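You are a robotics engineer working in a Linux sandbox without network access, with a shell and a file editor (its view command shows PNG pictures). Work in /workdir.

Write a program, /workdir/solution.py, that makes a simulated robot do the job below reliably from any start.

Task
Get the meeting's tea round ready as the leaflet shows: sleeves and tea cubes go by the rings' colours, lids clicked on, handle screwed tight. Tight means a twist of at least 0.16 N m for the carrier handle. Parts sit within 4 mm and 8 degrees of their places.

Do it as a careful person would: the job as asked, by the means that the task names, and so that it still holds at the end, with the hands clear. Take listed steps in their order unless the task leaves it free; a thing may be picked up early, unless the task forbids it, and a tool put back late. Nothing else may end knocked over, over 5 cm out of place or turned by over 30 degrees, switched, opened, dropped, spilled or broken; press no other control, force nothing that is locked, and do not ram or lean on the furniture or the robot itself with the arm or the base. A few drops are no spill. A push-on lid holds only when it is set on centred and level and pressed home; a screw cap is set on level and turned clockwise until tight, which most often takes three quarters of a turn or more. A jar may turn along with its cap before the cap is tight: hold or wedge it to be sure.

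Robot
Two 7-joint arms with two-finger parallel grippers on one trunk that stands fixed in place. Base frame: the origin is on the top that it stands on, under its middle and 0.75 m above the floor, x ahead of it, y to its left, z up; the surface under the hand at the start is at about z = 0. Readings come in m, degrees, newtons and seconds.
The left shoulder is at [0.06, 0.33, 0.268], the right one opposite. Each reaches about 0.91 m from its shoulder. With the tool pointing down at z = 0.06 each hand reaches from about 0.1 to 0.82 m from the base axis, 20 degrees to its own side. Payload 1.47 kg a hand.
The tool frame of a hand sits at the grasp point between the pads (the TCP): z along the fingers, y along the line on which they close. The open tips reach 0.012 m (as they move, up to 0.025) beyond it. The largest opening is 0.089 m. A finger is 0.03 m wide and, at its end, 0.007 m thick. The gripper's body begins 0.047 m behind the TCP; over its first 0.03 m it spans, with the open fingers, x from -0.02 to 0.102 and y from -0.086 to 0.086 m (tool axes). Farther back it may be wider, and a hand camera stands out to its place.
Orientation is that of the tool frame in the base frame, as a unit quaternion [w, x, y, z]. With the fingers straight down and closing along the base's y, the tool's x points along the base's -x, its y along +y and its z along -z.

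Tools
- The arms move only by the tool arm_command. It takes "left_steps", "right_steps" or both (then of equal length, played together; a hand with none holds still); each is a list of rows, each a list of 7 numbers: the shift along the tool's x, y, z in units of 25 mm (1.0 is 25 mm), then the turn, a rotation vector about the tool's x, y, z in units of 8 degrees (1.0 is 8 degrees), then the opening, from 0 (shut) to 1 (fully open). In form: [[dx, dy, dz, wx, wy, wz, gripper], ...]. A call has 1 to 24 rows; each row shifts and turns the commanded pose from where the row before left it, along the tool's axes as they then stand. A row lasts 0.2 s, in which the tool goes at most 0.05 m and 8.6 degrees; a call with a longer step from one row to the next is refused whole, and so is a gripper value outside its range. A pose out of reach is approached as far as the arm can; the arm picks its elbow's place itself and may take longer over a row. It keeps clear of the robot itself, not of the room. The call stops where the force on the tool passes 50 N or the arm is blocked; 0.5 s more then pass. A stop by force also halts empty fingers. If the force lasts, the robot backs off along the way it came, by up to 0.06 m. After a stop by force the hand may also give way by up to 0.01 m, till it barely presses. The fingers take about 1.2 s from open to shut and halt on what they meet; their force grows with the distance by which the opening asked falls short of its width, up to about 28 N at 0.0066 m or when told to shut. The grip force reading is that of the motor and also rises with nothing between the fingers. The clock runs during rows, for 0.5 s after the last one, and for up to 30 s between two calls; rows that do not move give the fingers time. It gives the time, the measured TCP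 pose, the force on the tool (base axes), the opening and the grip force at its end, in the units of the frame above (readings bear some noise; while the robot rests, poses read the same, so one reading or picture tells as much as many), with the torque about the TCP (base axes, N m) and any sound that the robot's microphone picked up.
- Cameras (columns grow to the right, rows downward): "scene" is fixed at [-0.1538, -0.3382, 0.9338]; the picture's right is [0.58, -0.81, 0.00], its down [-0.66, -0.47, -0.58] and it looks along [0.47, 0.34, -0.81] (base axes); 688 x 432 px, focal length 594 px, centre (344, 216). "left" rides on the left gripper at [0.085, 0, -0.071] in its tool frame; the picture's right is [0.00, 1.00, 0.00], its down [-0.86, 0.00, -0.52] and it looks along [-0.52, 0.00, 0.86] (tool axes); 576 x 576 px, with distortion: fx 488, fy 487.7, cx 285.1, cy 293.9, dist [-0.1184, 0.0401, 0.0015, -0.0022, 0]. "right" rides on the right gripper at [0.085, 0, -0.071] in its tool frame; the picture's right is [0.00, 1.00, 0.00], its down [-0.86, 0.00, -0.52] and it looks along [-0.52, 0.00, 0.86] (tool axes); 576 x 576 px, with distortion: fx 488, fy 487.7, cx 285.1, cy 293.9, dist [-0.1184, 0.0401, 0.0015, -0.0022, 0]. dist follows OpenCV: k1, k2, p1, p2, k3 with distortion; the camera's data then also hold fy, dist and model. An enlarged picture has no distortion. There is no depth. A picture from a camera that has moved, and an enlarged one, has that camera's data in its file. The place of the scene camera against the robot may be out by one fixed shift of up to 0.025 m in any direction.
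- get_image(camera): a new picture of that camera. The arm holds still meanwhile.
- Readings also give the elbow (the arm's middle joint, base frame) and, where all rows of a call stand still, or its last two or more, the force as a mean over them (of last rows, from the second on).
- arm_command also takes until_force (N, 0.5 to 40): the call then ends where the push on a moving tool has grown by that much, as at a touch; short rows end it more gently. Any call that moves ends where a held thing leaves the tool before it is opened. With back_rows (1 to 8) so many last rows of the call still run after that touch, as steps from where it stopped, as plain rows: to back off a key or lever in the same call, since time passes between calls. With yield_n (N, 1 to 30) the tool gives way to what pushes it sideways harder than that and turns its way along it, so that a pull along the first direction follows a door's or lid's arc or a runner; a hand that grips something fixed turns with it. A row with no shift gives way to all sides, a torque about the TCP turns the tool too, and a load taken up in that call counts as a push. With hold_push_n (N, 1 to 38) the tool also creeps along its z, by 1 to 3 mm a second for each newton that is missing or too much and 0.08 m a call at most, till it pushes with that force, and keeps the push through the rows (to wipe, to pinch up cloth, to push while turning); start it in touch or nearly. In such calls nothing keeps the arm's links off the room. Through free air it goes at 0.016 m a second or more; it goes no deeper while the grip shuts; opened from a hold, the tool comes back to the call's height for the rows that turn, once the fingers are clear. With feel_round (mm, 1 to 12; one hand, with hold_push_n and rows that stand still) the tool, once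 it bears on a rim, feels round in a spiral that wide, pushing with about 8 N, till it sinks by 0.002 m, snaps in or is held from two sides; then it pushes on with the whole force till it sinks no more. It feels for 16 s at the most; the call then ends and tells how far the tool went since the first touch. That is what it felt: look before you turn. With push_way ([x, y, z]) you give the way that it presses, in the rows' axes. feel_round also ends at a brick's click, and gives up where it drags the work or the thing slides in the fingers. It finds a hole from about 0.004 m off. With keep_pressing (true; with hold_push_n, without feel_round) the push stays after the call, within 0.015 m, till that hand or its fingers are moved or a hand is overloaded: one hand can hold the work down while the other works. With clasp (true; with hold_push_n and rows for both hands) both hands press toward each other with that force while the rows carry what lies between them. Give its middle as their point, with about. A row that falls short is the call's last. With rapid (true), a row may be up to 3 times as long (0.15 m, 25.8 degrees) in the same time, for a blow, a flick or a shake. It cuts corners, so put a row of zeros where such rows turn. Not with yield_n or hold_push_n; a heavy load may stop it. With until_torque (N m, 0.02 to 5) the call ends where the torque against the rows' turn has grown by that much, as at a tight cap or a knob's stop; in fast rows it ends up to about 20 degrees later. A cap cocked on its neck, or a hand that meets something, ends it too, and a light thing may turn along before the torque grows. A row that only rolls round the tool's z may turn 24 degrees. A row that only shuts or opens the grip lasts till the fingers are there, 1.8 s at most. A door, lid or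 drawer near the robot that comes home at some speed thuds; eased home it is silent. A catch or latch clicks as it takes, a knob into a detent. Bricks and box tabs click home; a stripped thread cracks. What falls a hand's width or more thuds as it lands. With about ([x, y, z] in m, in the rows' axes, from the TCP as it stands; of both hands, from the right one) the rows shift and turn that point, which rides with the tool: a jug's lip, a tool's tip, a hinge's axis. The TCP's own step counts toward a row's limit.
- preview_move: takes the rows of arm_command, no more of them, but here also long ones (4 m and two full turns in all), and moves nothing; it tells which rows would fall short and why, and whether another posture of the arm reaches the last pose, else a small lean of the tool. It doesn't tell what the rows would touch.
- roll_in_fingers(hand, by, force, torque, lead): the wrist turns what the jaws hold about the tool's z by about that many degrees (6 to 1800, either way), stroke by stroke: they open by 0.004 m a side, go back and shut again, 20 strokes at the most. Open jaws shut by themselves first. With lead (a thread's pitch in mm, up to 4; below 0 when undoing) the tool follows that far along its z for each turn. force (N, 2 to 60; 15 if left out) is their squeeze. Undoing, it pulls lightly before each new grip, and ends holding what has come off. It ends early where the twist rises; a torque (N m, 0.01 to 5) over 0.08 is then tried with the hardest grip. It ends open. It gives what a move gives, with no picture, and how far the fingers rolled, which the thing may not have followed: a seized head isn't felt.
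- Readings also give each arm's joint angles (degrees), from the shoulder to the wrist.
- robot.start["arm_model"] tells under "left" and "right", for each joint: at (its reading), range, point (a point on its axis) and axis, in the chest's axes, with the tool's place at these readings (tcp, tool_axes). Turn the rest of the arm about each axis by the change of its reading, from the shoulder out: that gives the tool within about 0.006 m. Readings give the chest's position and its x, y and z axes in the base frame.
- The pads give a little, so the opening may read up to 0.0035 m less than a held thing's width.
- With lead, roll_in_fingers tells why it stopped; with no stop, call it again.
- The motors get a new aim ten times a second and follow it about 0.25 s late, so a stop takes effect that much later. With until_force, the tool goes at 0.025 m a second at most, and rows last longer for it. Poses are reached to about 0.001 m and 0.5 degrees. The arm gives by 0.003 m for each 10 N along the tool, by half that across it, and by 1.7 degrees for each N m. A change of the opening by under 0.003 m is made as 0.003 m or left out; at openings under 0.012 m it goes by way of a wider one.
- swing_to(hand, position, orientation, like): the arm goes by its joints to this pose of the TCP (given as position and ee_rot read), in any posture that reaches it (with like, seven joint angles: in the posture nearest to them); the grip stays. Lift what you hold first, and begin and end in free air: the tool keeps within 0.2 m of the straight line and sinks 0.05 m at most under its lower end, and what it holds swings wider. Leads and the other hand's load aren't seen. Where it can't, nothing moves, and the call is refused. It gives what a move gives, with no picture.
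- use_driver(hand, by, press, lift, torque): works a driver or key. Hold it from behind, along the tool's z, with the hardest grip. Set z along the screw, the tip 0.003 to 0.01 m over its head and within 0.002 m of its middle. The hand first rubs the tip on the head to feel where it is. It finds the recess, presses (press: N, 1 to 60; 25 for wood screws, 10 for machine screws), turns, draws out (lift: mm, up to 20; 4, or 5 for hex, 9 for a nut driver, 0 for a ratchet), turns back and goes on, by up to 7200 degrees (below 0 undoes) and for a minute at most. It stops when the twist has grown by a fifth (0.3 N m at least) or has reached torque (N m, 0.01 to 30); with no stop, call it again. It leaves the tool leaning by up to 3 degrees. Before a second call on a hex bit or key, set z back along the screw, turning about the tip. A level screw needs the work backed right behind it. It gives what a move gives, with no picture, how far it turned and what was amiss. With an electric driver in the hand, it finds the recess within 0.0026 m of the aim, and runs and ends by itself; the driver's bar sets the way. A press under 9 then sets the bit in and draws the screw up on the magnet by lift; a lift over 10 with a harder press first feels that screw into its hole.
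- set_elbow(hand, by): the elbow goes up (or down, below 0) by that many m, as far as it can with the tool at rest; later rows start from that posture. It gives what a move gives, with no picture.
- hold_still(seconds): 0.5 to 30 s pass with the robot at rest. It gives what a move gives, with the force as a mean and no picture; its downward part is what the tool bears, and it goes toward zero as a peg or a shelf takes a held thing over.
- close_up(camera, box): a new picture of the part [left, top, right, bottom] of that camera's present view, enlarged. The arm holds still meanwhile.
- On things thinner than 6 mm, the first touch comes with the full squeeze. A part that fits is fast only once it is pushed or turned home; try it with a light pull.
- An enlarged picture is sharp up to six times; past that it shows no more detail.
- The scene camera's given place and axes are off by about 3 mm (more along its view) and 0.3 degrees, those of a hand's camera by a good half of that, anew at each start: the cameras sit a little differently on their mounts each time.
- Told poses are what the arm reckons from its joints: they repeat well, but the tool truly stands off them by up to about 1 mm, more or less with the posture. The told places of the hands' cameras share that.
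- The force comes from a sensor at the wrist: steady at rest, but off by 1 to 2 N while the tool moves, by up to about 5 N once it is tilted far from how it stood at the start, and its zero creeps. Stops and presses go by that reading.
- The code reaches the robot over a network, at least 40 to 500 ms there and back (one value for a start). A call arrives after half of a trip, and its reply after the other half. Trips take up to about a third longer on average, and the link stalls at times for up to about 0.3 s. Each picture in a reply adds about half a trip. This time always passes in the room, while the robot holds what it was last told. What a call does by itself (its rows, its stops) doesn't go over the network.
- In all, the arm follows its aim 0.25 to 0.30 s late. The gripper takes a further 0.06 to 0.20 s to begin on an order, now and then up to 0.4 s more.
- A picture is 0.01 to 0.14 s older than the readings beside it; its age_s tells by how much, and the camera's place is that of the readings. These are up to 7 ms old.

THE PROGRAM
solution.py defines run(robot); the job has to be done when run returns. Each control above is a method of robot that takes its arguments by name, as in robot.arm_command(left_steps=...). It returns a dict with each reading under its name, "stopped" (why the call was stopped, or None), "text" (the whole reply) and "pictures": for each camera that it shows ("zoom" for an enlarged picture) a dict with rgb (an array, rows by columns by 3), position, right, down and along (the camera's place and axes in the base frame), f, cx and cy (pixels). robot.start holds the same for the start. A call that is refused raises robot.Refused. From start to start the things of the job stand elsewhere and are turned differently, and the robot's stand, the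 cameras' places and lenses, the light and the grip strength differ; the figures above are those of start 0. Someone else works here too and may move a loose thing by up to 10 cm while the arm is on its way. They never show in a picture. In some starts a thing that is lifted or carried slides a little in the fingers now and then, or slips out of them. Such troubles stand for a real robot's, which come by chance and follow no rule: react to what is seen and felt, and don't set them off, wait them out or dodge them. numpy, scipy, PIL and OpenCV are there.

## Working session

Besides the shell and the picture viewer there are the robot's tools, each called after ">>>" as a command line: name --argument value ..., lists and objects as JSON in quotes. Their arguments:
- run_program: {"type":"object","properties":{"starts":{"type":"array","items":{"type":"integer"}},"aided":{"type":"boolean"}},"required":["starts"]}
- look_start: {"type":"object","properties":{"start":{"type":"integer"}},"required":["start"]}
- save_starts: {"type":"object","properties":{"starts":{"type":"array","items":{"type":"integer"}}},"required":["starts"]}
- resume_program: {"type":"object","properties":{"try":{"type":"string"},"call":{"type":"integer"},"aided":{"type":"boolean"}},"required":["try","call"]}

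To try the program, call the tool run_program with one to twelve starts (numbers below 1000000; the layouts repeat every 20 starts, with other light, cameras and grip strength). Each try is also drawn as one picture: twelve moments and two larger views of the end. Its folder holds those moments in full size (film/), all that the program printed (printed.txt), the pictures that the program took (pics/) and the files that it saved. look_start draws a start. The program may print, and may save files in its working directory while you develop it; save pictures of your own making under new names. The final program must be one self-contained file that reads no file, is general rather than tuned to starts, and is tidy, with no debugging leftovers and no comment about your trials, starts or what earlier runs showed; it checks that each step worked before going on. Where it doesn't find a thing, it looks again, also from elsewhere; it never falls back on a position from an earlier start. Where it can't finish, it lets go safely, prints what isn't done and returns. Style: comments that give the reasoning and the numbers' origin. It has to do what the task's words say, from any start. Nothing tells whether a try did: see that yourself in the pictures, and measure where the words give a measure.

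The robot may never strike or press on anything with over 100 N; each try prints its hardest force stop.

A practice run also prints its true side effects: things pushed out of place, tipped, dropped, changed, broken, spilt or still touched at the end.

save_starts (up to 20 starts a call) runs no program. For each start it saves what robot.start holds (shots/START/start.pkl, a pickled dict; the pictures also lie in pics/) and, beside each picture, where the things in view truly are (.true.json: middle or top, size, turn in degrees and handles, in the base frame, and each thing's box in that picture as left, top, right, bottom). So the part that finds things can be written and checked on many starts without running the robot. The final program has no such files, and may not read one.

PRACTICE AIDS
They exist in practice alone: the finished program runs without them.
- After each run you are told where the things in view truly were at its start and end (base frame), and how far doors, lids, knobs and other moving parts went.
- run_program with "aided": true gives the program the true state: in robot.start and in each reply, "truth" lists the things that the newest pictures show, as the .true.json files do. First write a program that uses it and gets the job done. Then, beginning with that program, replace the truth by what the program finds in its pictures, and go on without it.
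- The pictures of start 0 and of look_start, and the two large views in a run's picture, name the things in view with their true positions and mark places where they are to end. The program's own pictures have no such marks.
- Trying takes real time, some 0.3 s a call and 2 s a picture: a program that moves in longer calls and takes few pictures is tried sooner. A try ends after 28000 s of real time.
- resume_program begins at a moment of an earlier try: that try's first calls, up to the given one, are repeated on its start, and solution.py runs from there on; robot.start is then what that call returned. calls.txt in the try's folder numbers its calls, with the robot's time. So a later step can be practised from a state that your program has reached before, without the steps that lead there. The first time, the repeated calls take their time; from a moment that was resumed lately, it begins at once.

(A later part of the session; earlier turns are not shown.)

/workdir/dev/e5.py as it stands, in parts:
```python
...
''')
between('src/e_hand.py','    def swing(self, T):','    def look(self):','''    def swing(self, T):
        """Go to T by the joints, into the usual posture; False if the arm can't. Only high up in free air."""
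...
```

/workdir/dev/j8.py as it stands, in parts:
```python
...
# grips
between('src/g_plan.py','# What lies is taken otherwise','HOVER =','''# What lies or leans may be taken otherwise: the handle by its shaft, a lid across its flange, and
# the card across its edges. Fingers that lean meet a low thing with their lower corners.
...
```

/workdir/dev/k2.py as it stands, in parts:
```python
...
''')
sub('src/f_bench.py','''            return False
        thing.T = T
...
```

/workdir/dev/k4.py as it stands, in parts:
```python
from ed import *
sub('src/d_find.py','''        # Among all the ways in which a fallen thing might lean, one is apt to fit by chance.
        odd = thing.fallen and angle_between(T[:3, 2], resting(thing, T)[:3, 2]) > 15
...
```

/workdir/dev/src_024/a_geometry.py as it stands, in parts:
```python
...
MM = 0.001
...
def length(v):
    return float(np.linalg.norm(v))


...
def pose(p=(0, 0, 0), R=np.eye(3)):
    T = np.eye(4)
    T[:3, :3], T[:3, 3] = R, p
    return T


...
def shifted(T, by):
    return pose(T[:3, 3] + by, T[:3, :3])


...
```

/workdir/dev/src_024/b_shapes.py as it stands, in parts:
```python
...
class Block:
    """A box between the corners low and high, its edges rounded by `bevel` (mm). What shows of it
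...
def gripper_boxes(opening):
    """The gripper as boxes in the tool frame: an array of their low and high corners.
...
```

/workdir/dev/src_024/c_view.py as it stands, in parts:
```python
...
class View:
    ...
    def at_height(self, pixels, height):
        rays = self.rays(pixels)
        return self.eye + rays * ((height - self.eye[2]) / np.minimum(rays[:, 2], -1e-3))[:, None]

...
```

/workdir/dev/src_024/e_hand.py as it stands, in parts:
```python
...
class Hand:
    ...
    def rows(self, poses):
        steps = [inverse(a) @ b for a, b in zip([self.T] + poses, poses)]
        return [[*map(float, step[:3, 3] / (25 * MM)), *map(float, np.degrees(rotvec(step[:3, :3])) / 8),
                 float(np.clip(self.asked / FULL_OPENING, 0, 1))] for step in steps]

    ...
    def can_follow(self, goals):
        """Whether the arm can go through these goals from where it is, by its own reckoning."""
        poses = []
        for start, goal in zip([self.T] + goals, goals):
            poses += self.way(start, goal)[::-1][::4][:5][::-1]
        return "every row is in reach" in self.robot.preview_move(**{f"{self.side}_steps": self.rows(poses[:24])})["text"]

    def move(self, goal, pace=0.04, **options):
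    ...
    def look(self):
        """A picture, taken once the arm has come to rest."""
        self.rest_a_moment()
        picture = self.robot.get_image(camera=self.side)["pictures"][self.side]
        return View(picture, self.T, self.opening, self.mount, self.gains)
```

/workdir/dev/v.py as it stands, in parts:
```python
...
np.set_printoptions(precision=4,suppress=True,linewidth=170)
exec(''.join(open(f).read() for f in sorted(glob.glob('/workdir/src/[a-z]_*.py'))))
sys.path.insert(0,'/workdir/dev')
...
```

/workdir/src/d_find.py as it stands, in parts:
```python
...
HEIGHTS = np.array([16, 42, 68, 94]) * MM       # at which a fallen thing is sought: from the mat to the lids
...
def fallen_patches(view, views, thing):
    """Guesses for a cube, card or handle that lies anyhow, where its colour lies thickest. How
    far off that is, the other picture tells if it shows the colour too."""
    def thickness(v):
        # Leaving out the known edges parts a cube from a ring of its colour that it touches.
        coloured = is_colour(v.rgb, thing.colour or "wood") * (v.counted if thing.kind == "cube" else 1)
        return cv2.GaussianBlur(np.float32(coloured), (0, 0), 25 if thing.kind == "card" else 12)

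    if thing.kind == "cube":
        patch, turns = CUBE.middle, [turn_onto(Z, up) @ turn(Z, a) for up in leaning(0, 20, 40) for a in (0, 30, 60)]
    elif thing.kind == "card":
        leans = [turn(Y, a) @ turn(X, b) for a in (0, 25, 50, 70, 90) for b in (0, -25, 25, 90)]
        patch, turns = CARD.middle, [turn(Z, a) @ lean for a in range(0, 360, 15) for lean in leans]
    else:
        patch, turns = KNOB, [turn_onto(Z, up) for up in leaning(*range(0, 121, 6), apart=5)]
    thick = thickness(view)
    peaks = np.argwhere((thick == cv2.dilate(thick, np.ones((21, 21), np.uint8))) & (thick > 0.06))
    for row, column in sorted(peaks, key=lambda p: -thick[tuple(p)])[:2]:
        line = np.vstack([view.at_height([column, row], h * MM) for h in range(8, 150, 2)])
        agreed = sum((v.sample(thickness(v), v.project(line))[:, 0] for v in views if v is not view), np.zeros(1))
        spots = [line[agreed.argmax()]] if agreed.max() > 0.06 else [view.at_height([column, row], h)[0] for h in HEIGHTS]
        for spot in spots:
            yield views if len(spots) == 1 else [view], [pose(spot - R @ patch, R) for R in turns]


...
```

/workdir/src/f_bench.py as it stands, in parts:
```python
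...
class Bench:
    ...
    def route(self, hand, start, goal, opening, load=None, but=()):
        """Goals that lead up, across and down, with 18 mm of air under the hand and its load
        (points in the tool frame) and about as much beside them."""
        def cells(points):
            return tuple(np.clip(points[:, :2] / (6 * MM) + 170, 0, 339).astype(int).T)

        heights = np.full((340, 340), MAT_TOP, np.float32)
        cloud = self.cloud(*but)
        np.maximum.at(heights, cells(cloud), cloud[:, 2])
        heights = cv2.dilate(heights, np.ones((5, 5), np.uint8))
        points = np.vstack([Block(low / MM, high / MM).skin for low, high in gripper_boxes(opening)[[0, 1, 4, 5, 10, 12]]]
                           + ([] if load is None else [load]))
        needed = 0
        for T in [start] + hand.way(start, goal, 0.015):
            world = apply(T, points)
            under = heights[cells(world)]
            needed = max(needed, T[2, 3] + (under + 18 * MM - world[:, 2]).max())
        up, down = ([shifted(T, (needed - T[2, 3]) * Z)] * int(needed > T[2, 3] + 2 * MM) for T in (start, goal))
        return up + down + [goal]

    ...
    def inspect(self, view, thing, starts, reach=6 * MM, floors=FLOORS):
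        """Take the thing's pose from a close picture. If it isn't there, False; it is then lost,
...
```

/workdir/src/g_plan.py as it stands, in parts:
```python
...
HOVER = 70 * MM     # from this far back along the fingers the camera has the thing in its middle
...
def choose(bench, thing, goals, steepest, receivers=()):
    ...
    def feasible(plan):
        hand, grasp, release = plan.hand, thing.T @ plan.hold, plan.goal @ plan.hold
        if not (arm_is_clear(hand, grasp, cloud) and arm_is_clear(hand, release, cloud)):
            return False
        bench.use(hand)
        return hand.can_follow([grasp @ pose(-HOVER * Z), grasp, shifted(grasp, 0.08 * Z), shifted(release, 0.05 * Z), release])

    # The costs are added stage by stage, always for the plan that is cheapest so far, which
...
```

```bash
cd /workdir; cat src/h_job.py
```

```text
# -------------------------------------------------------------------------------------- the job

RIM = CARRIER_TOP + 38 * MM     # of a cup in its well
# What can't be stood up at one go is first put down in a handier way: with this lean, this high
# (mm) over the mat, and with its top toward one of these headings. A lid that is upside down is
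# stood on its edge and laid over, or else first moved to where there is room for that.
LAID = {"handle": [(89, 0, range(120, 241, 20))], "card": [(90, 0, (-20, 0, 20))],
        "lid": [(80, 0, range(0, 360, 20)), (180, 0, range(0, 360, 20))]}
TRIES = 6       # at each thing; a search of the whole table counts for half of them
SNUG = 0.07     # N m: more than the free thread takes, and too little to turn the carrier
TIGHT = 0.24    # N m: half as much again as asked for, as the wrist's sensor is off by up to 0.04


def turns_alike(kind):
    """The turns about its own axis that leave a thing as the leaflet shows it."""
    return {"cube": (0, 90, 180, 270), "card": (0, 180), "lid": (0,)}.get(kind, range(0, 360, 15))


class Job:
    def __init__(self, robot):
        self.robot, self.bench = robot, Bench(robot)
        self.rings = None       # the wells' colours
        self.plan = None        # by which the thing in hand was taken

    def run(self):
        self.rings = self.rings or self.bench.survey()
        for kind in SEATS:
            self.step([thing for thing in self.bench.things if thing.kind == kind])

    def step(self, things):
        """Put all these things into their places: first what has fallen, as it may lie on the
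        others, then those by the hand that is at work."""
        bench = self.bench
        while True:
            left = [t for t in things if t.place is None and t.failures < TRIES]
            if not left:
                break
            thing = min(left, key=lambda t: (t.failures - 2 * t.fallen, t.lost or min(
                (length(t.middle - hand.base) for hand in bench.working), default=0)))
            # A thing whose place isn't known might be run into, so it is sought at once.
            for other in bench.things:
                if other.lost and (other is thing or not other.missed):
                    other.missed = not bench.find(other)
            if thing.lost:
                thing.failures += TRIES // 2
            elif not self.attempt(thing, self.place_for(thing, things)):
                thing.failures += 1
        for thing in things:
            if thing.place is None:
                raise Unfinished(f"the {thing.name} {'was not found' if thing.lost else 'would not go into its place'}")

    def attempt(self, thing, place):
        """One try at putting the thing into its place, which ends with the hand empty."""
        try:
            try:
                return self.bring(thing, place)
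            except (Blocked, self.robot.Refused):
                self.put_back()
            except Astray:
                self.put_back()
                self.bench.find_carrier(self.bench.hands)
        except Slipped:
            thing.T, self.bench.held = self.plan.hand.T @ inverse(self.plan.hold), None
            thing.lost, thing.fallen, thing.missed, thing.refuted = True, True, False, []
        return False

    def put_back(self):
        """Set what is held down where it was taken from, or, if the way there is barred, where it is."""
        for hand in self.bench.hands:
            hand.rest_a_moment()
        thing, plan = self.bench.held, self.plan
        if thing is not None:
            with contextlib.suppress(Blocked):
                self.bench.travel(plan.hand, shifted(thing.tries[-1], 15 * MM * Z), plan.load(thing))
            thing.T = plan.hand.T @ inverse(plan.hold)
            plan.hand.feel(shifted(plan.hand.T, -lowest(thing.shape, thing.T) * Z), 2.5)
            thing.T = plan.hand.T @ inverse(plan.hold)
            self.let_go(plan.hand, plan.opening)

    def place_for(self, thing, alike):
        """Sleeves and cubes go by their colour; a cup or a lid takes the nearest free well."""
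        if thing.colour in RING_COLOURS:
            return places(thing.kind)[self.rings.index(thing.colour)]
        free = [T for T in places(thing.kind) if not any(np.array_equal(t.place, T) for t in alike)]
        return min(free, key=lambda T: length((self.bench.carrier @ T)[:3, 3] - thing.middle))

    def bring(self, thing, place):
        """One try at putting the thing into its place; whether it is seen to sit there."""
        bench = self.bench
        receivers = [t for t in bench.things if t.place is not None and length((t.place - place)[:2, 3]) < 0.01]

        def plan():
            # A cube is let go with its middle 7 mm under the rim.
            raised = shifted(bench.carrier @ place, 36 * MM * Z * (thing.kind == "cube"))
            goals = [raised @ pose(R=turn(Z, a)) for a in turns_alike(thing.kind)]
            # What can't go straight to its place is first stood up on the mat.
            chosen = (choose(bench, thing, goals, STEEPEST[thing.kind], receivers)
                      or choose(bench, thing, self.free_spots(thing), 60))
            for laid in LAID.get(thing.kind, []) if tilt(thing.T) > 15 else []:
                chosen = chosen or choose(bench, thing, self.free_spots(thing, *laid), 180)
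            return chosen

        # A cube or a cup may have fallen right into its place.
        if thing.kind == "cube" and length(thing.middle - apply(bench.carrier, place[:3, 3])) < 15 * MM:
            hand, = bench.working
            if self.square_up(hand, thing, bench.carrier @ place) and misplaced(thing, bench.carrier @ place) < 0.8:
                thing.place = place
            return thing.place is not None
        if thing.kind == "cup" and misplaced(thing, bench.carrier @ place) < 0.4:
            thing.place = place
            return True
        for _ in range(3):
            chosen = self.take(thing, plan)
            if chosen is None:
                return False
            if length(apply(inverse(bench.carrier), chosen.goal[:3, 3])[:2]) < 0.11:
                return self.put(thing, chosen, place, receivers)
            if not self.set_down(thing, chosen):
                return False
        return False

    def free_spots(self, thing, lean=0, height=0, headings=range(0, 360, 20)):
        """Poses on the mat with room all round, of a thing that leans as LAID tells. The arm needs
        more room to take it up again if it lies, which the outer spots give."""
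        cloud = self.bench.cloud(thing)[:, :2]
        spots = apply(self.bench.home, [p for p in MAT_SPOTS if lean < 90 or (p[0] > -0.1 and abs(p[1]) > 0.2)])
        spots = [p for p in sorted(spots, key=lambda p: length(p - thing.middle))
                 if np.linalg.norm(cloud - p[:2], axis=1).min() > 0.03 + thing.shape.size / 2][:6]
        turns = [turn(Z, a) @ turn(Y, lean) for a in headings]
        poses = [pose(p - R @ thing.shape.middle, R) for p in spots for R in turns]
        return [shifted(T, (MAT_TOP + height * MM - lowest(thing.shape, T)) * Z) for T in poses]

    # Taking

    def hover(self, thing, plan):
        """Plan, and bring the open hand over the thing."""
        chosen = plan()
        if chosen is None:
            thing.lost = thing.fallen       # it may have been made out wrongly, so it is sought anew
        else:
            chosen.hand.asked = chosen.opening
            self.bench.travel(chosen.hand, thing.T @ chosen.hold @ pose(-HOVER * Z))
        return chosen

    def take(self, thing, plan):
        """Look at the thing from close by, go down round it, look again and grip. Gives the plan
        that was followed, or None with the hand empty and clear."""
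        bench = self.bench
        chosen = self.hover(thing, plan)
        if chosen is None:
            return None
        view, planned = chosen.hand.look(), thing.T
        bench.review(view, thing)
        if not bench.inspect(view, thing, nearby(thing)):
            return None
        if thing.kind == "lid" and tilt(thing.T) < 45:
            self.find_mark(chosen.hand, thing, view)
        change = inverse(planned) @ thing.T
        if length(change[:3, 3]) > 3 * MM or np.degrees(length(rotvec(change[:3, :3]))) > 3:
            chosen = self.hover(thing, plan)
            if chosen is None:
                return None

        hand = chosen.hand
        thing.tries.append(thing.T @ chosen.hold)
        if self.go_round(thing, chosen):
            hand.set_opening(chosen.grip.squeeze, gripping=True)
            # The opening may read 3.5 mm under a held thing's width, and a wall's bend adds to it.
            if max(chosen.grip.width - 5 * MM, hand.asked + 1.5 * MM) < hand.opening < chosen.grip.width + 5 * MM:
                chosen.hold = centred(thing, inverse(hand.T) @ thing.T, chosen)
                bench.held, self.plan = thing, chosen
                return chosen
        self.let_go(hand, chosen.opening)
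        return None

    def go_round(self, thing, plan):
        """Bring the open fingers round the thing; whether a picture then shows it between them."""
        hand = plan.hand
        for _ in range(2):
            grasp, planned = thing.T @ plan.hold, thing.middle
            hand.feel(grasp, 3, pace=0.04)
            if length((hand.T - grasp)[:3, 3]) > 4 * MM or not self.bench.inspect(hand.look(), thing, [thing.T], 3 * MM):
                return False
            # Fingers that are only a little off can be set right where they are.
            if not 4 * MM < length(thing.middle - planned) < 8 * MM:
                break
        return length(thing.middle - planned) <= 4 * MM

    def find_mark(self, hand, lid, view):
        """Turn the lid's pose to its sip mark. A look from a little aside moves the highlights."""
        over = hand.T
        for aside in (35 * Y, -35 * Y, -35 * X, None):
            marked = turned_to_mark(view, lid.T)
            if marked is not None or aside is None:
                lid.T = lid.T if marked is None else marked
                break
            self.bench.travel(hand, over @ pose(aside * MM))
            view = hand.look()
            lid.T = best_pose([view], lid, [lid.T], self.bench.occluders(lid))[1]
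        if length(hand.T[:3, 3] - over[:3, 3]) > 5 * MM:
            self.bench.travel(hand, over)

    def let_go(self, hand, opening, back=HOVER):
        hand.set_opening(opening)
        self.bench.held = None
        hand.move(hand.T @ pose(-back * Z))

    # Carrying

    def carry(self, thing, plan, goal):
        """Carry the thing to the pose `goal` and look at how it sits in the fingers now. Gives that picture."""
        hand = plan.hand
        self.bench.travel(hand, goal @ plan.hold, plan.load(thing))
        return self.look_at_load(thing, plan)

    def look_at_load(self, thing, plan):
        hand = plan.hand
        view = hand.look()
        expected = hand.T @ inverse(plan.hold)
        # Between flat pads a thing can slide, and swing about the closing line; a round one can
        # also rock a little.
        rock = 0.2 if thing.kind in ("cube", "card") else 3
        give = (5, 1.5 if plan.grip.wall else 0.5, 5, rock, 12, 3 if plan.grip.wall else 0.2)
        pivot = apply(hand.T, (tip_reach(hand.opening) - 5 * MM) * Z)
        fits = []
        for swing, slide in itertools.product((0, -12, 12), (0, 3, 6, 10)):
            start = shifted(turned(expected, turn(hand.T[:3, 1], swing), pivot), -slide * MM * Z)
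            T = fit([view], thing.shape, start, give, 4 * MM, colour=thing.tint, axes=hand.T[:3, :3])
            fits.append((support([view], thing.shape, T, colour=thing.tint)[0] - 0.04 * (len(fits) > 0), T))
            if fits[-1][0] > 0.93:
                break
        score, thing.T = max(fits, key=lambda f: f[0])
        if score < GONE:
            thing.T = expected
        marked = turned_to_mark(view, thing.T) if plan.grip is GRIPS["lid"] else None
        if marked is not None and angle_between(marked[:3, 0], thing.T[:3, 0]) < 40:
            thing.T = marked
        plan.hold = inverse(thing.T) @ hand.T
        return view

    def set_down(self, thing, plan):
        """Set the thing down on the mat, to be taken anew; whether it stays as it was left."""
        hand = plan.hand
        self.carry(thing, plan, shifted(plan.goal, 15 * MM * Z))
        T = turned(thing.T, turn_onto(thing.T[:3, 2], plan.goal[:3, 2]), thing.middle)
        T = shifted(T, (lowest(thing.shape, plan.goal) - lowest(thing.shape, T)) * Z)
        hand.settle(shifted(T, 10 * MM * Z) @ plan.hold)
        hand.feel(shifted(T, -3 * MM * Z) @ plan.hold, 2.5)
        thing.T = hand.T @ inverse(plan.hold)
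        if thing.kind == "lid" and 45 < tilt(thing.T) < 135:
            self.lay_over(hand, thing)
        self.let_go(hand, plan.opening)
        lean = tilt(thing.T)
        return self.bench.inspect(hand.look(), thing, nearby(thing)) and abs(tilt(thing.T) - lean) < 15

    def lay_over(self, hand, lid):
        """A lid that is let go on its edge falls onto its top. So that edge is pressed to the mat
        while the hand draws back in an arc, which turns the lid between the pads by 40 degrees."""
        edge = min(apply(lid.T, LID.skin), key=lambda point: point[2])
        arc = [turned(lid.T, turn(np.cross(lid.T[:3, 2], Z), angle), edge) for angle in range(0, 41, 2)]
        hand.command([shifted(hand.T, (T - lid.T)[:3, 3] - 1.5 * MM * Z) for T in arc], until_force=20)
        lid.T = levelled(lid.T, edge)

    # Putting

    def aim(self, thing, place, view, receivers):
        """Where the thing is to end, from a picture that shows both it and the carrier."""
        bench = self.bench
        if not bench.follow_carrier(view, thing):
            raise Astray
        goal = bench.carrier @ place
        for cup in receivers:
            if cup.kind == "cup":
                others = bench.occluders(cup) + [(thing.shape, thing.T)]
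                cup.T = fit([view], CUP, cup.T, (0.7, 0.7, 0.3, 0.3, 0.3, 1), 2 * MM, others)
                goal[:2, 3] = apply(cup.T, CUP.height * Z)[:2]
        # Of the turns that count as the same, the one nearest to how the thing is held.
        now = heading(levelled(thing.T, thing.middle)[:3, 0]) - heading(goal[:3, 0])
        exact = {"cube": 90, "card": 180, "lid": 360}.get(thing.kind)
        return goal @ pose(R=turn(Z, now - wrap(now, exact) if exact else now))

    def put(self, thing, plan, place, receivers):
        bench, hand = self.bench, plan.hand
        clear = (SEATS[thing.kind][1] + 10) * MM * Z
        view = self.carry(thing, plan, shifted(pose((bench.carrier @ place)[:3, 3], plan.goal[:3, :3]), clear))
        for tries_left in (2, 1, 0):
            goal = self.aim(thing, place, view, receivers)
            hand.settle(shifted(goal, clear) @ plan.hold)
            entered = self.enter(thing, plan, goal, feel=not tries_left)
            if entered or not tries_left:
                break
            hand.move(shifted(goal, clear) @ plan.hold)
            view = self.look_at_load(thing, plan)
        fast = {"lid": self.click_on, "handle": self.screw_on}.get(thing.kind, lambda hand: True)
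        fitted = entered and fast(hand)
        left_at, thing.T = hand.T @ inverse(plan.hold), goal
        self.let_go(hand, plan.grip.width + (3 if thing.kind == "cube" else 12) * MM, 80 * MM)
        if thing.kind == "cube":
            seen = self.square_up(hand, thing, bench.carrier @ place)
        else:
            view = hand.look()
            bench.follow_carrier(view, thing)
            seen = bench.inspect(view, thing, [goal, left_at], 3 * MM, [lowest(thing.shape, goal)])
        # What has clicked or been screwed tight is held in its place, and is not taken off again.
        if fitted and (thing.kind in ("lid", "handle") or seen and misplaced(thing, bench.carrier @ place) < 0.8):
            thing.lost = False
            thing.place = place
        return thing.place is not None

    def enter(self, thing, plan, goal, feel):
        """Lower the thing into its place; whether it went in. Feeling round for the way in comes
        last, as it may drag a cup or the carrier along."""
        hand = plan.hand
        if thing.kind == "cube":
            return self.lower_cube(plan, goal)
        if thing.kind == "cup":
            hand.feel(shifted(goal, 12 * MM * Z) @ plan.hold, 2, pace=0.04)
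        # Soft things are hardly pushed past their goal.
        hand.feel(shifted(goal, (-1 if plan.grip.wall else -2) * MM * Z) @ plan.hold, 2.5)

        def went_in():
            return (hand.T @ inverse(plan.hold) - goal)[2, 3] < SEATS[thing.kind][2] * MM

        if not went_in() and not plan.grip.wall:
            hand.press(5)
            # The slot leaves the card only 0.4 mm a side.
            if not went_in() and (feel or thing.kind == "card"):
                hand.press(8, feel_round=3)
        if thing.kind == "lid" and went_in() and not feel:
            # Once it is clicked on, a lid that has slid round in the fingers can't be set right.
            self.look_at_load(thing, plan)
            return angle_between(thing.T[:3, 0], goal[:3, 0]) < 5
        return went_in()

    def lower_cube(self, plan, goal):
        """The fingers' backing strips don't fit into a cup, so the tips go in by 5 mm only."""
        T = goal @ plan.hold
        dip = 5 * MM if angle_between(T[:3, 2], -Z) < 6 else 2 * MM
        tips = apply(T, corners(gripper_boxes(plan.grip.width)[:2]))[:, 2].min()
        plan.hand.feel(shifted(T, (RIM - dip - tips) * Z), 2, pace=0.003)
        return True

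    def square_up(self, hand, cube, goal):
        """A cube hops by a few millimetres as it lands. Shut fingers do fit into the cup: pressed
        on the cube's top they drag it to its goal. Gives whether the cube is in the cup."""
        hand.asked = 0
        for tries_left in (3, 2, 1, 0):
            R = pointing(heading(hand.T[:3, 0]))
            # The camera looks nearly straight into the cup from here.
            hand.move(pose(goal[:3, 3] + 0.11 * Z - 0.045 * R[:, 0], R))
            starts = [turned(cube.T, turn(Z, a), cube.middle) for a in (0, -22, 22, 45)]
            if not self.bench.inspect(hand.look(), cube, starts, floors=[lowest(CUBE, goal)]):
                return False
            if misplaced(cube, goal) < 0.45 or not tries_left:
                return True
            offset = (goal[:3, 3] - cube.middle) * (1, 1, 0)
            twist = turn(Z, wrap(heading(goal[:3, 0]) - heading(cube.T[:3, 0]), 90))
            touch = pose(goal[:3, 3] - 0.7 * offset + (CUBE.high[2] + tip_reach(0)) * Z, R)
            hand.settle(shifted(touch, 45 * MM * Z))
            hand.feel(shifted(touch, 5 * MM * Z), 2, pace=0.04)
            hand.feel(shifted(touch, -2 * MM * Z), 1.5)
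            dragged = shifted(turned(hand.T, twist, cube.middle), offset)
            hand.command(3 * [hand.T] + hand.way(hand.T, dragged, 0.001)[:18] + 2 * [dragged], hold_push_n=3)
            hand.move(shifted(hand.T, 50 * MM * Z))
            cube.T = goal

    def click_on(self, hand):
        """Lids click at 10 to 26 N."""
        hand.heard = ""
        for force in (12, 18, 25, 32, 38):
            if "snap" not in hand.heard:
                hand.press(force)
        return "snap" in hand.heard

    def screw_on(self, hand):
        """Run the handle down and tighten it. It bears after nearly three turns, so the carrier is
        held for the last half turn. One that binds within two turns is cocked, and is undone again."""
        rolled = 0
        for _ in range(3):
            rolled += hand.screw(300, SNUG)
            if hand.stop:
                break
        if rolled < 720:
            hand.screw(-rolled - 180)
            return False
        helper, = set(self.bench.hands) - {hand}
        self.hold_carrier(helper)
        for _ in range(8):
            hand.screw(120, TIGHT)
            if "torque" in hand.stop:
                break
        helper.move(helper.T @ pose(-0.12 * Z))
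        self.bench.use(hand)
        return "torque" in hand.stop

    def hold_carrier(self, hand):
        """The loose carrier would turn along with the handle, so shut fingers bear on its face
        between two cups. They lean well out, clear of the camera that swings round the handle."""
        self.bench.working.add(hand)
        tips = pose((0, hand.sign * 0.08, 0), turn(X, -hand.sign * 35) @ pointing(0))
        touch = self.bench.carrier @ tips @ pose(-tip_reach(0) * Z)
        hand.asked = 0
        if hand.move(touch @ pose(-0.12 * Z)) and hand.move(touch @ pose(-15 * MM * Z)):
            hand.feel(touch, 2.5)
            hand.press(10, keep_pressing=True, push_way=(-hand.T[2, :3]).tolist())


def centred(thing, in_tool, plan):
    """The tool's pose in the thing's frame once the pads have closed on it and centred it."""
    met = apply(in_tool, plan.grip.height * Z)
    if thing.kind in ("cube", "card"):
        face = max((side * axis for axis in in_tool[:3, :3].T for side in (-1, 1)), key=lambda axis: axis[1])
        in_tool = turned(in_tool, turn_onto(face, Y), met)
    return inverse(shifted(in_tool, (apply(inverse(plan.hold), plan.grip.height * Z) - met) * Y))


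def misplaced(thing, goal):
    """How far the thing is from its goal, as a share of the 4 mm and 8 degrees allowed."""
    off = inverse(goal) @ thing.T
    twist = wrap(heading(off[:3, 0]), 90) if thing.kind in ("cube", "card") else 0
    return max(length(apply(off, thing.shape.middle) - thing.shape.middle) / (4 * MM), np.hypot(tilt(off), twist) / 8)


def run(robot):
    job = Job(robot)
    try:
        job.run()
    except (Unfinished, robot.Refused) as reason:
        print(f"Stopped: {reason}.")
        with contextlib.suppress(Slipped, robot.Refused):
            job.put_back()
    with contextlib.suppress(robot.Refused):
        job.bench.use(None)
    left = [thing.name for thing in job.bench.things if thing.place is None]
    print(f"Not in place: {', '.join(left)}." if left else "The tea round is ready.")
```

```bash
cd /workdir/dev; cat ed.py; cat trace.py; cat sum.py; cat > /tmp/e1.py <<'EOF'
import re
def sub(f,a,b):
    p='/workdir/src/'+f; s=open(p).read(); assert s.count(a)==1,(f,a,s.count(a)); open(p,'w').write(s.replace(a,b))
sub('d_find.py','''        spots = [line[agreed.argmax()]] if agreed.max() > 0.06 else [view.at_height([column, row], h)[0] for h in HEIGHTS]
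        for spot in spots:
            yield views if len(spots) == 1 else [view], [pose(spot - R @ patch, R) for R in turns]
''','''        if agreed.max() > 0.06:
            yield views, [pose(line[agreed.argmax()] - R @ patch, R) for R in turns]
        else:
            for spot in (view.at_height([column, row], height)[0] for height in HEIGHTS):
                yield [view], [pose(spot - R @ patch, R) for R in turns]
''')
sub('e_hand.py','''        return "every row is in reach" in self.robot.preview_move(**{f"{self.side}_steps": self.rows(poses[:24])})["text"]
''','''        reply = self.robot.preview_move(**{f"{self.side}_steps": self.rows(poses[:24])})
        return "every row is in reach" in reply["text"]
''')
sub('f_bench.py','''        points = np.vstack([Block(low / MM, high / MM).skin for low, high in gripper_boxes(opening)[[0, 1, 4, 5, 10, 12]]]
                           + ([] if load is None else [load]))
''','''        lowest_parts = gripper_boxes(opening)[[0, 1, 4, 5, 10, 12]] / MM     # pads, knuckles, body and camera
        points = np.vstack([Block(*box).skin for box in lowest_parts] + ([] if load is None else [load]))
''')
sub('g_plan.py','''        return hand.can_follow([grasp @ pose(-HOVER * Z), grasp, shifted(grasp, 0.08 * Z), shifted(release, 0.05 * Z), release])
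''','''        lifted, over = shifted(grasp, 0.08 * Z), shifted(release, 0.05 * Z)
        return hand.can_follow([grasp @ pose(-HOVER * Z), grasp, lifted, over, release])
''')
sub('h_job.py','''            if length((hand.T - grasp)[:3, 3]) > 4 * MM or not self.bench.inspect(hand.look(), thing, [thing.T], 3 * MM):
                return False
''','''            arrived = length((hand.T - grasp)[:3, 3]) <= 4 * MM
            if not (arrived and self.bench.inspect(hand.look(), thing, [thing.T], 3 * MM)):
                return False
''')
EOF
python3 /tmp/e1.py; cd ..; awk 'length>120 {print FILENAME":"FNR": "$0}' src/*.py; dev/build.sh dev/trace.py; ls dev/resume.txt 2>/dev/null; cp -r src dev/src_027
```

```text
def sub(path, old, new, count=1):
    path='/workdir/'+path
    s=open(path).read()
    assert old in s, (path, old[:80])
    open(path,'w').write(s.replace(old,new,count))
def between(path, a, b, new):
    """replace from the start of a up to (not including) b"""
    path='/workdir/'+path
    s=open(path).read(); i=s.index(a); j=len(s) if b is None else s.index(b,i+1)
    open(path,'w').write(s[:i]+new+s[j:])


# ---- dev tracing (not part of the solution)
import time as _time, pickle as _pickle, functools as _ft, os as _os, json as _json
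_S={'truth':None,'clock':0,'t0':_time.time(),'pic':0,'call':0,'prev':0}
def mm(v): return np.round(np.asarray(v)*1000,1).tolist()
def P(*a):
    with open('trace.txt','a') as f: print(f"{_S['clock']:4.0f}",*a,file=f)
_NAME={'sleeve':'sleeve','cup':'small tea cup','cube':'cube','lid':'lid','card':'card','handle':'handle'}
def _tr(thing,T=None):
    T=thing.T if T is None else T
    if T is None: return ''
    m=apply(T,thing.shape.middle); s=f"@{np.round(m*1000).astype(int).tolist()} t{tilt(T):.0f}"
    c=[(length(np.array(u['centre'])-m),u) for u in _S['truth'] or [] if _NAME[thing.kind] in u['name'] and (thing.colour not in RING_COLOURS or thing.colour in u['name'])]
    if c:
        d,u=min(c,key=lambda a:a[0])
        if d<.04 or thing.kind not in('lid',):
            s+=f" err{mm(m-np.array(u['centre']))} tt{u['tilt']}"
            if thing.kind in('cube','card','lid'): s+=f" yaw{wrap(heading(T[:3,0])-u['yaw']+90,{'cube':90,'card':180,'lid':360}[thing.kind]):.0f}"
    return s.replace(', ',',')
class _Robot:
    def __init__(s,r,n=0): s._r=r; s.start=r.start; s.Refused=r.Refused; s.n=n
    def __getattr__(s,name):
        f=getattr(s._r,name)
        def g(**k):
            s.n+=1
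            try: r=f(**k)
            except s._r.Refused as e: P('REFUSED',name,str(e)[:150]); raise
            _S['clock']=r.get('clock',_S['clock']); _S['call']=s.n
            if name=='get_image': _S['truth']=r.get('truth'); _S['pic']=s.n
            if name=='preview_move' and 'every row' not in r['text']: _S['prev']+=1; _S['why']=r['text'].split(': ')[-1][:40]
            h=k.get('hand') or ('left' if 'left_steps' in k else 'right')
            st=(r.get('stopped') or '').split(';')[0].split('): ')[-1]
            if name=='roll_in_fingers' or r.get('heard') or 'feel_round' in k or 'hold_push_n' in k or (st and 'as was asked' not in st):
                P(f"   #{s.n} {name.replace('arm_command','')}",*[f'{a}={b}' for a,b in k.items() if 'steps' not in a and a not in('hand','push_way')],'|',st[:70],*[f'{a}={b}' for a,b in r.items() if a in('heard','fingers rolled','strokes') or 'went since' in a],mm(r[h+'_position']),'w',mm(r[h+'_width']),'F',r[h+'_force'],'M',r[h+'_moment'][2])
            return r
        return g
def _wrap(owner,name,after,before=None):
    f=getattr(owner,name) if owner else globals()[name]
    @_ft.wraps(f)
    def g(*a,**k):
        if before: before(*a,**k)
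        t=_time.process_time(); r=f(*a,**k); _S['cpu']=_time.process_time()-t; after(r,*a,**k); return r
    setattr(owner,name,g) if owner else globals().__setitem__(name,g)
def _bp(r,views,thing,*a,**k):
    if _S.pop('insp',None): P(f"  inspect#{_S['pic']}",thing.name,f"{r[0]:.2f}",_tr(thing,r[1]),'' if r[0]>=SEEN else 'LOST')
def _sup(r,*a,**k): _S['sups']=(_S.get('sups',[])+[round(float(r[0]),2)])[-12:]
_wrap(None,'best_pose',_bp); _wrap(None,'support',_sup)
_wrap(Bench,'inspect',lambda *a,**k:None,lambda *a,**k:_S.__setitem__('insp',1))
def _search(r,b,views,*a,**k):
    new=[t for t in _S['lost'] if not t.lost]
    P(f"search#{_S['pic']} cpu{_S['cpu']:.0f} found",[t.name+_tr(t) for t in new] if len(new)<6 else len(new),'missing',[t.name for t in b.things if t.lost])
_wrap(Bench,'search',_search,lambda b,*a,**k:_S.__setitem__('lost',[x for x in b.things if x.lost]))
def _rev(r,b,*a):
    for t in b.things:
        if t.lost and t not in _S['was']: P(f"  review#{_S['pic']} LOST",t.name,_tr(t))
_wrap(Bench,'review',_rev,lambda b,*a:_S.__setitem__('was',[x for x in b.things if x.lost]))
def _ch(r,b,t,goals,*a,**k):
    x=f"refused{_S['prev']} ({_S['why']})" if _S['prev'] else ''; _S['prev']=0
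    if r is None: P('plan',t.name,'NONE',f"cpu{_S['cpu']:.1f}",x); return
    G=t.T@r.hold; Rr=r.goal@r.hold
    P('plan',t.name,r.hand.side,f"lean{angle_between(G[:3,2],-Z):.0f}/{angle_between(Rr[:3,2],-Z):.0f} roll{r.hand.roll(G):.0f}/{r.hand.roll(Rr):.0f} open{r.opening*1000:.0f} goal{np.round(r.goal[:2,3]*1000).astype(int).tolist()} cpu{_S['cpu']:.1f}",x)
_wrap(None,'choose',_ch)
_wrap(Job,'look_at_load',lambda r,j,t,p:P(f"  load#{_S['pic']}",t.name,_S['sups'][0],max(_S['sups']),_tr(t),'w',mm(p.hand.opening),'moved',mm(inverse(p.hold)[:3,3]-_S['h0'])),lambda j,t,p:(_S.__setitem__('h0',inverse(p.hold)[:3,3]),_S.__setitem__('sups',[])))
_wrap(Job,'aim',lambda r,j,t,*a:P('  aim',mm(r[:2,3]),'carrier',mm(j.bench.carrier[:2,3]),f"{heading(j.bench.carrier[:3,0]):.1f}",_S['sups'][-1]))
_wrap(Job,'enter',lambda r,j,t,p,goal,**k:t.kind=='cube' or P('  enter',r,mm((p.hand.T@inverse(p.hold)-goal)[2,3]),'at',mm((p.hand.T@inverse(p.hold))[:2,3]),'F',p.hand.force.tolist(),'stop' if p.hand.stop else ''))
_wrap(Job,'put',lambda r,j,t,p,place,*a:P('  =>',t.name,'OK' if r else 'FAILED',f"{misplaced(t,j.bench.carrier@place):.2f}"))
_wrap(Job,'take',lambda r,j,t,*a:None if r else P('  take FAILED',t.name))
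_wrap(Bench,'calibrate',lambda r,b,h:P('calib',h.side,r is not None,_S['sups'][-4:],mm(h.mount[:3,3]),mm(b.carrier[:3,3])))
def _look(v,h,*a,**k):
    with open('looks.pkl','ab') as f: _pickle.dump(dict(call=_S['pic'],side=h.side,T=h.T,opening=h.opening,mount=h.mount,gains=h.gains,truth=_S['truth']),f)
_wrap(Hand,'look',_look)
_G=globals()
class _Pk(_pickle.Pickler):
    def persistent_id(s,o):
        if isinstance(o,_Robot): return 'robot'
        if isinstance(o,type) and _G.get(o.__name__) is o: return o.__name__
        if isinstance(o,Grip):
            for k,v in GRIPS.items():
                if v is o: return "grip:"+k
        if isinstance(o,(Round,Block,Carrier)):
            for k,v in _G.items():
                if v is o: return k
class _Un(_pickle.Unpickler):
    def persistent_load(s,k): return _S["robot"] if k=="robot" else GRIPS[k[5:]] if k[:5]=="grip:" else _G[k]
def _save(j,t,*a):
    _os.makedirs('states',exist_ok=True)
    with open(f"states/{_S['call']}.pkl",'wb') as f: _Pk(f).dump(j)
    P('take',t.name,'call',_S['call'],f"real{_time.time()-_S['t0']:.0f}")
_wrap(Job,'take',lambda *a:None,_save)
_run=run
def run(robot):
    try:
        if 'arm_model' in robot.start and robot.start.get('clock',0)<1: _run(_Robot(robot))
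        else:
            path=open('/workdir/dev/resume.txt').read().strip(); n=int(_os.path.basename(path)[:-4])
            _S['robot']=_Robot(robot,n); _S['call']=n
            job=_Un(open(path,'rb')).load(); Job.__init__=lambda s,r:s.__dict__.update(job.__dict__)
            job.rings=list(job.rings); job.robot=_S['robot']; job.__dict__.setdefault('plan',None); job.bench.fixtures=TRUNK+[f for f in job.bench.fixtures if f[0] is HOLDER or f[0].size>.4]
            for k,v in getattr(Bench,'_new',{}).items(): job.bench.__dict__.setdefault(k,v)
            for t in job.bench.things:
                for k,v in vars(Thing(t.kind,t.colour)).items(): t.__dict__.setdefault(k,v)
                t.failures=0
            _run(_S['robot'])
    except Exception:
        import traceback; P(traceback.format_exc()); raise
    finally:
        import resource
        P(f"END real{_time.time()-_S['t0']:.0f} cpu{_time.process_time():.0f} mem{resource.getrusage(resource.RUSAGE_SELF).ru_maxrss//1024}")
# short account of traced runs: only what is out of the ordinary
import sys,glob,re
for run in sorted(sum((glob.glob(f'/workdir/runs/{a}*') for a in sys.argv[1:]),[])):
    print('==',run.split('/')[-1], open(run+'/printed.txt').read().strip()[:200])
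    L=open(run+'/trace.txt').read().split('\n'); ok=0; worst=0
    for i,l in enumerate(L):
        m=re.search(r'=> .* OK ([\d.]+)',l)
        if m:
            ok+=1; worst=max(worst,float(m[1]))
            if float(m[1])>.6: print(l[:150])
            continue
        odd=any(k in l for k in ('FAILED','LOST','thud','left the tool','REFUSED','enter False','Traceback','Error','END','feel_round','crack','blocked','force on')) or ('search#' in l and 'found 18 missing []' not in l) or ('NONE' in l and 'handle' not in l)
        e=re.search(r'err\[(.*?)\] tt(\d+)',l); t=re.search(r' t(\d+) err',l)
        if e and ('inspect' in l or 'load' in l):
            v=[abs(float(x)) for x in e[1].split(',')]
            odd|=max(v[:2])>2.2 or v[2]>3 or (abs(int(t[1])-int(e[2]))>4 and 'cube' not in l)
        s=re.search(r'(inspect|load)#\d+ [a-z ]+ (?:[\d.]+ )?([\d.]+) @',l)
        if s and float(s[2])<.6 and not('load' in l and 'handle' in l): odd=True
        mv=re.search(r'moved \[(.*?)\]',l)
        if mv and max(abs(float(x)) for x in mv[1].split(','))>2: odd=True
        if odd: print(l[:170])
    print('   placed',ok,'worst',worst)
2099 solution.py
dev/resume.txt
```

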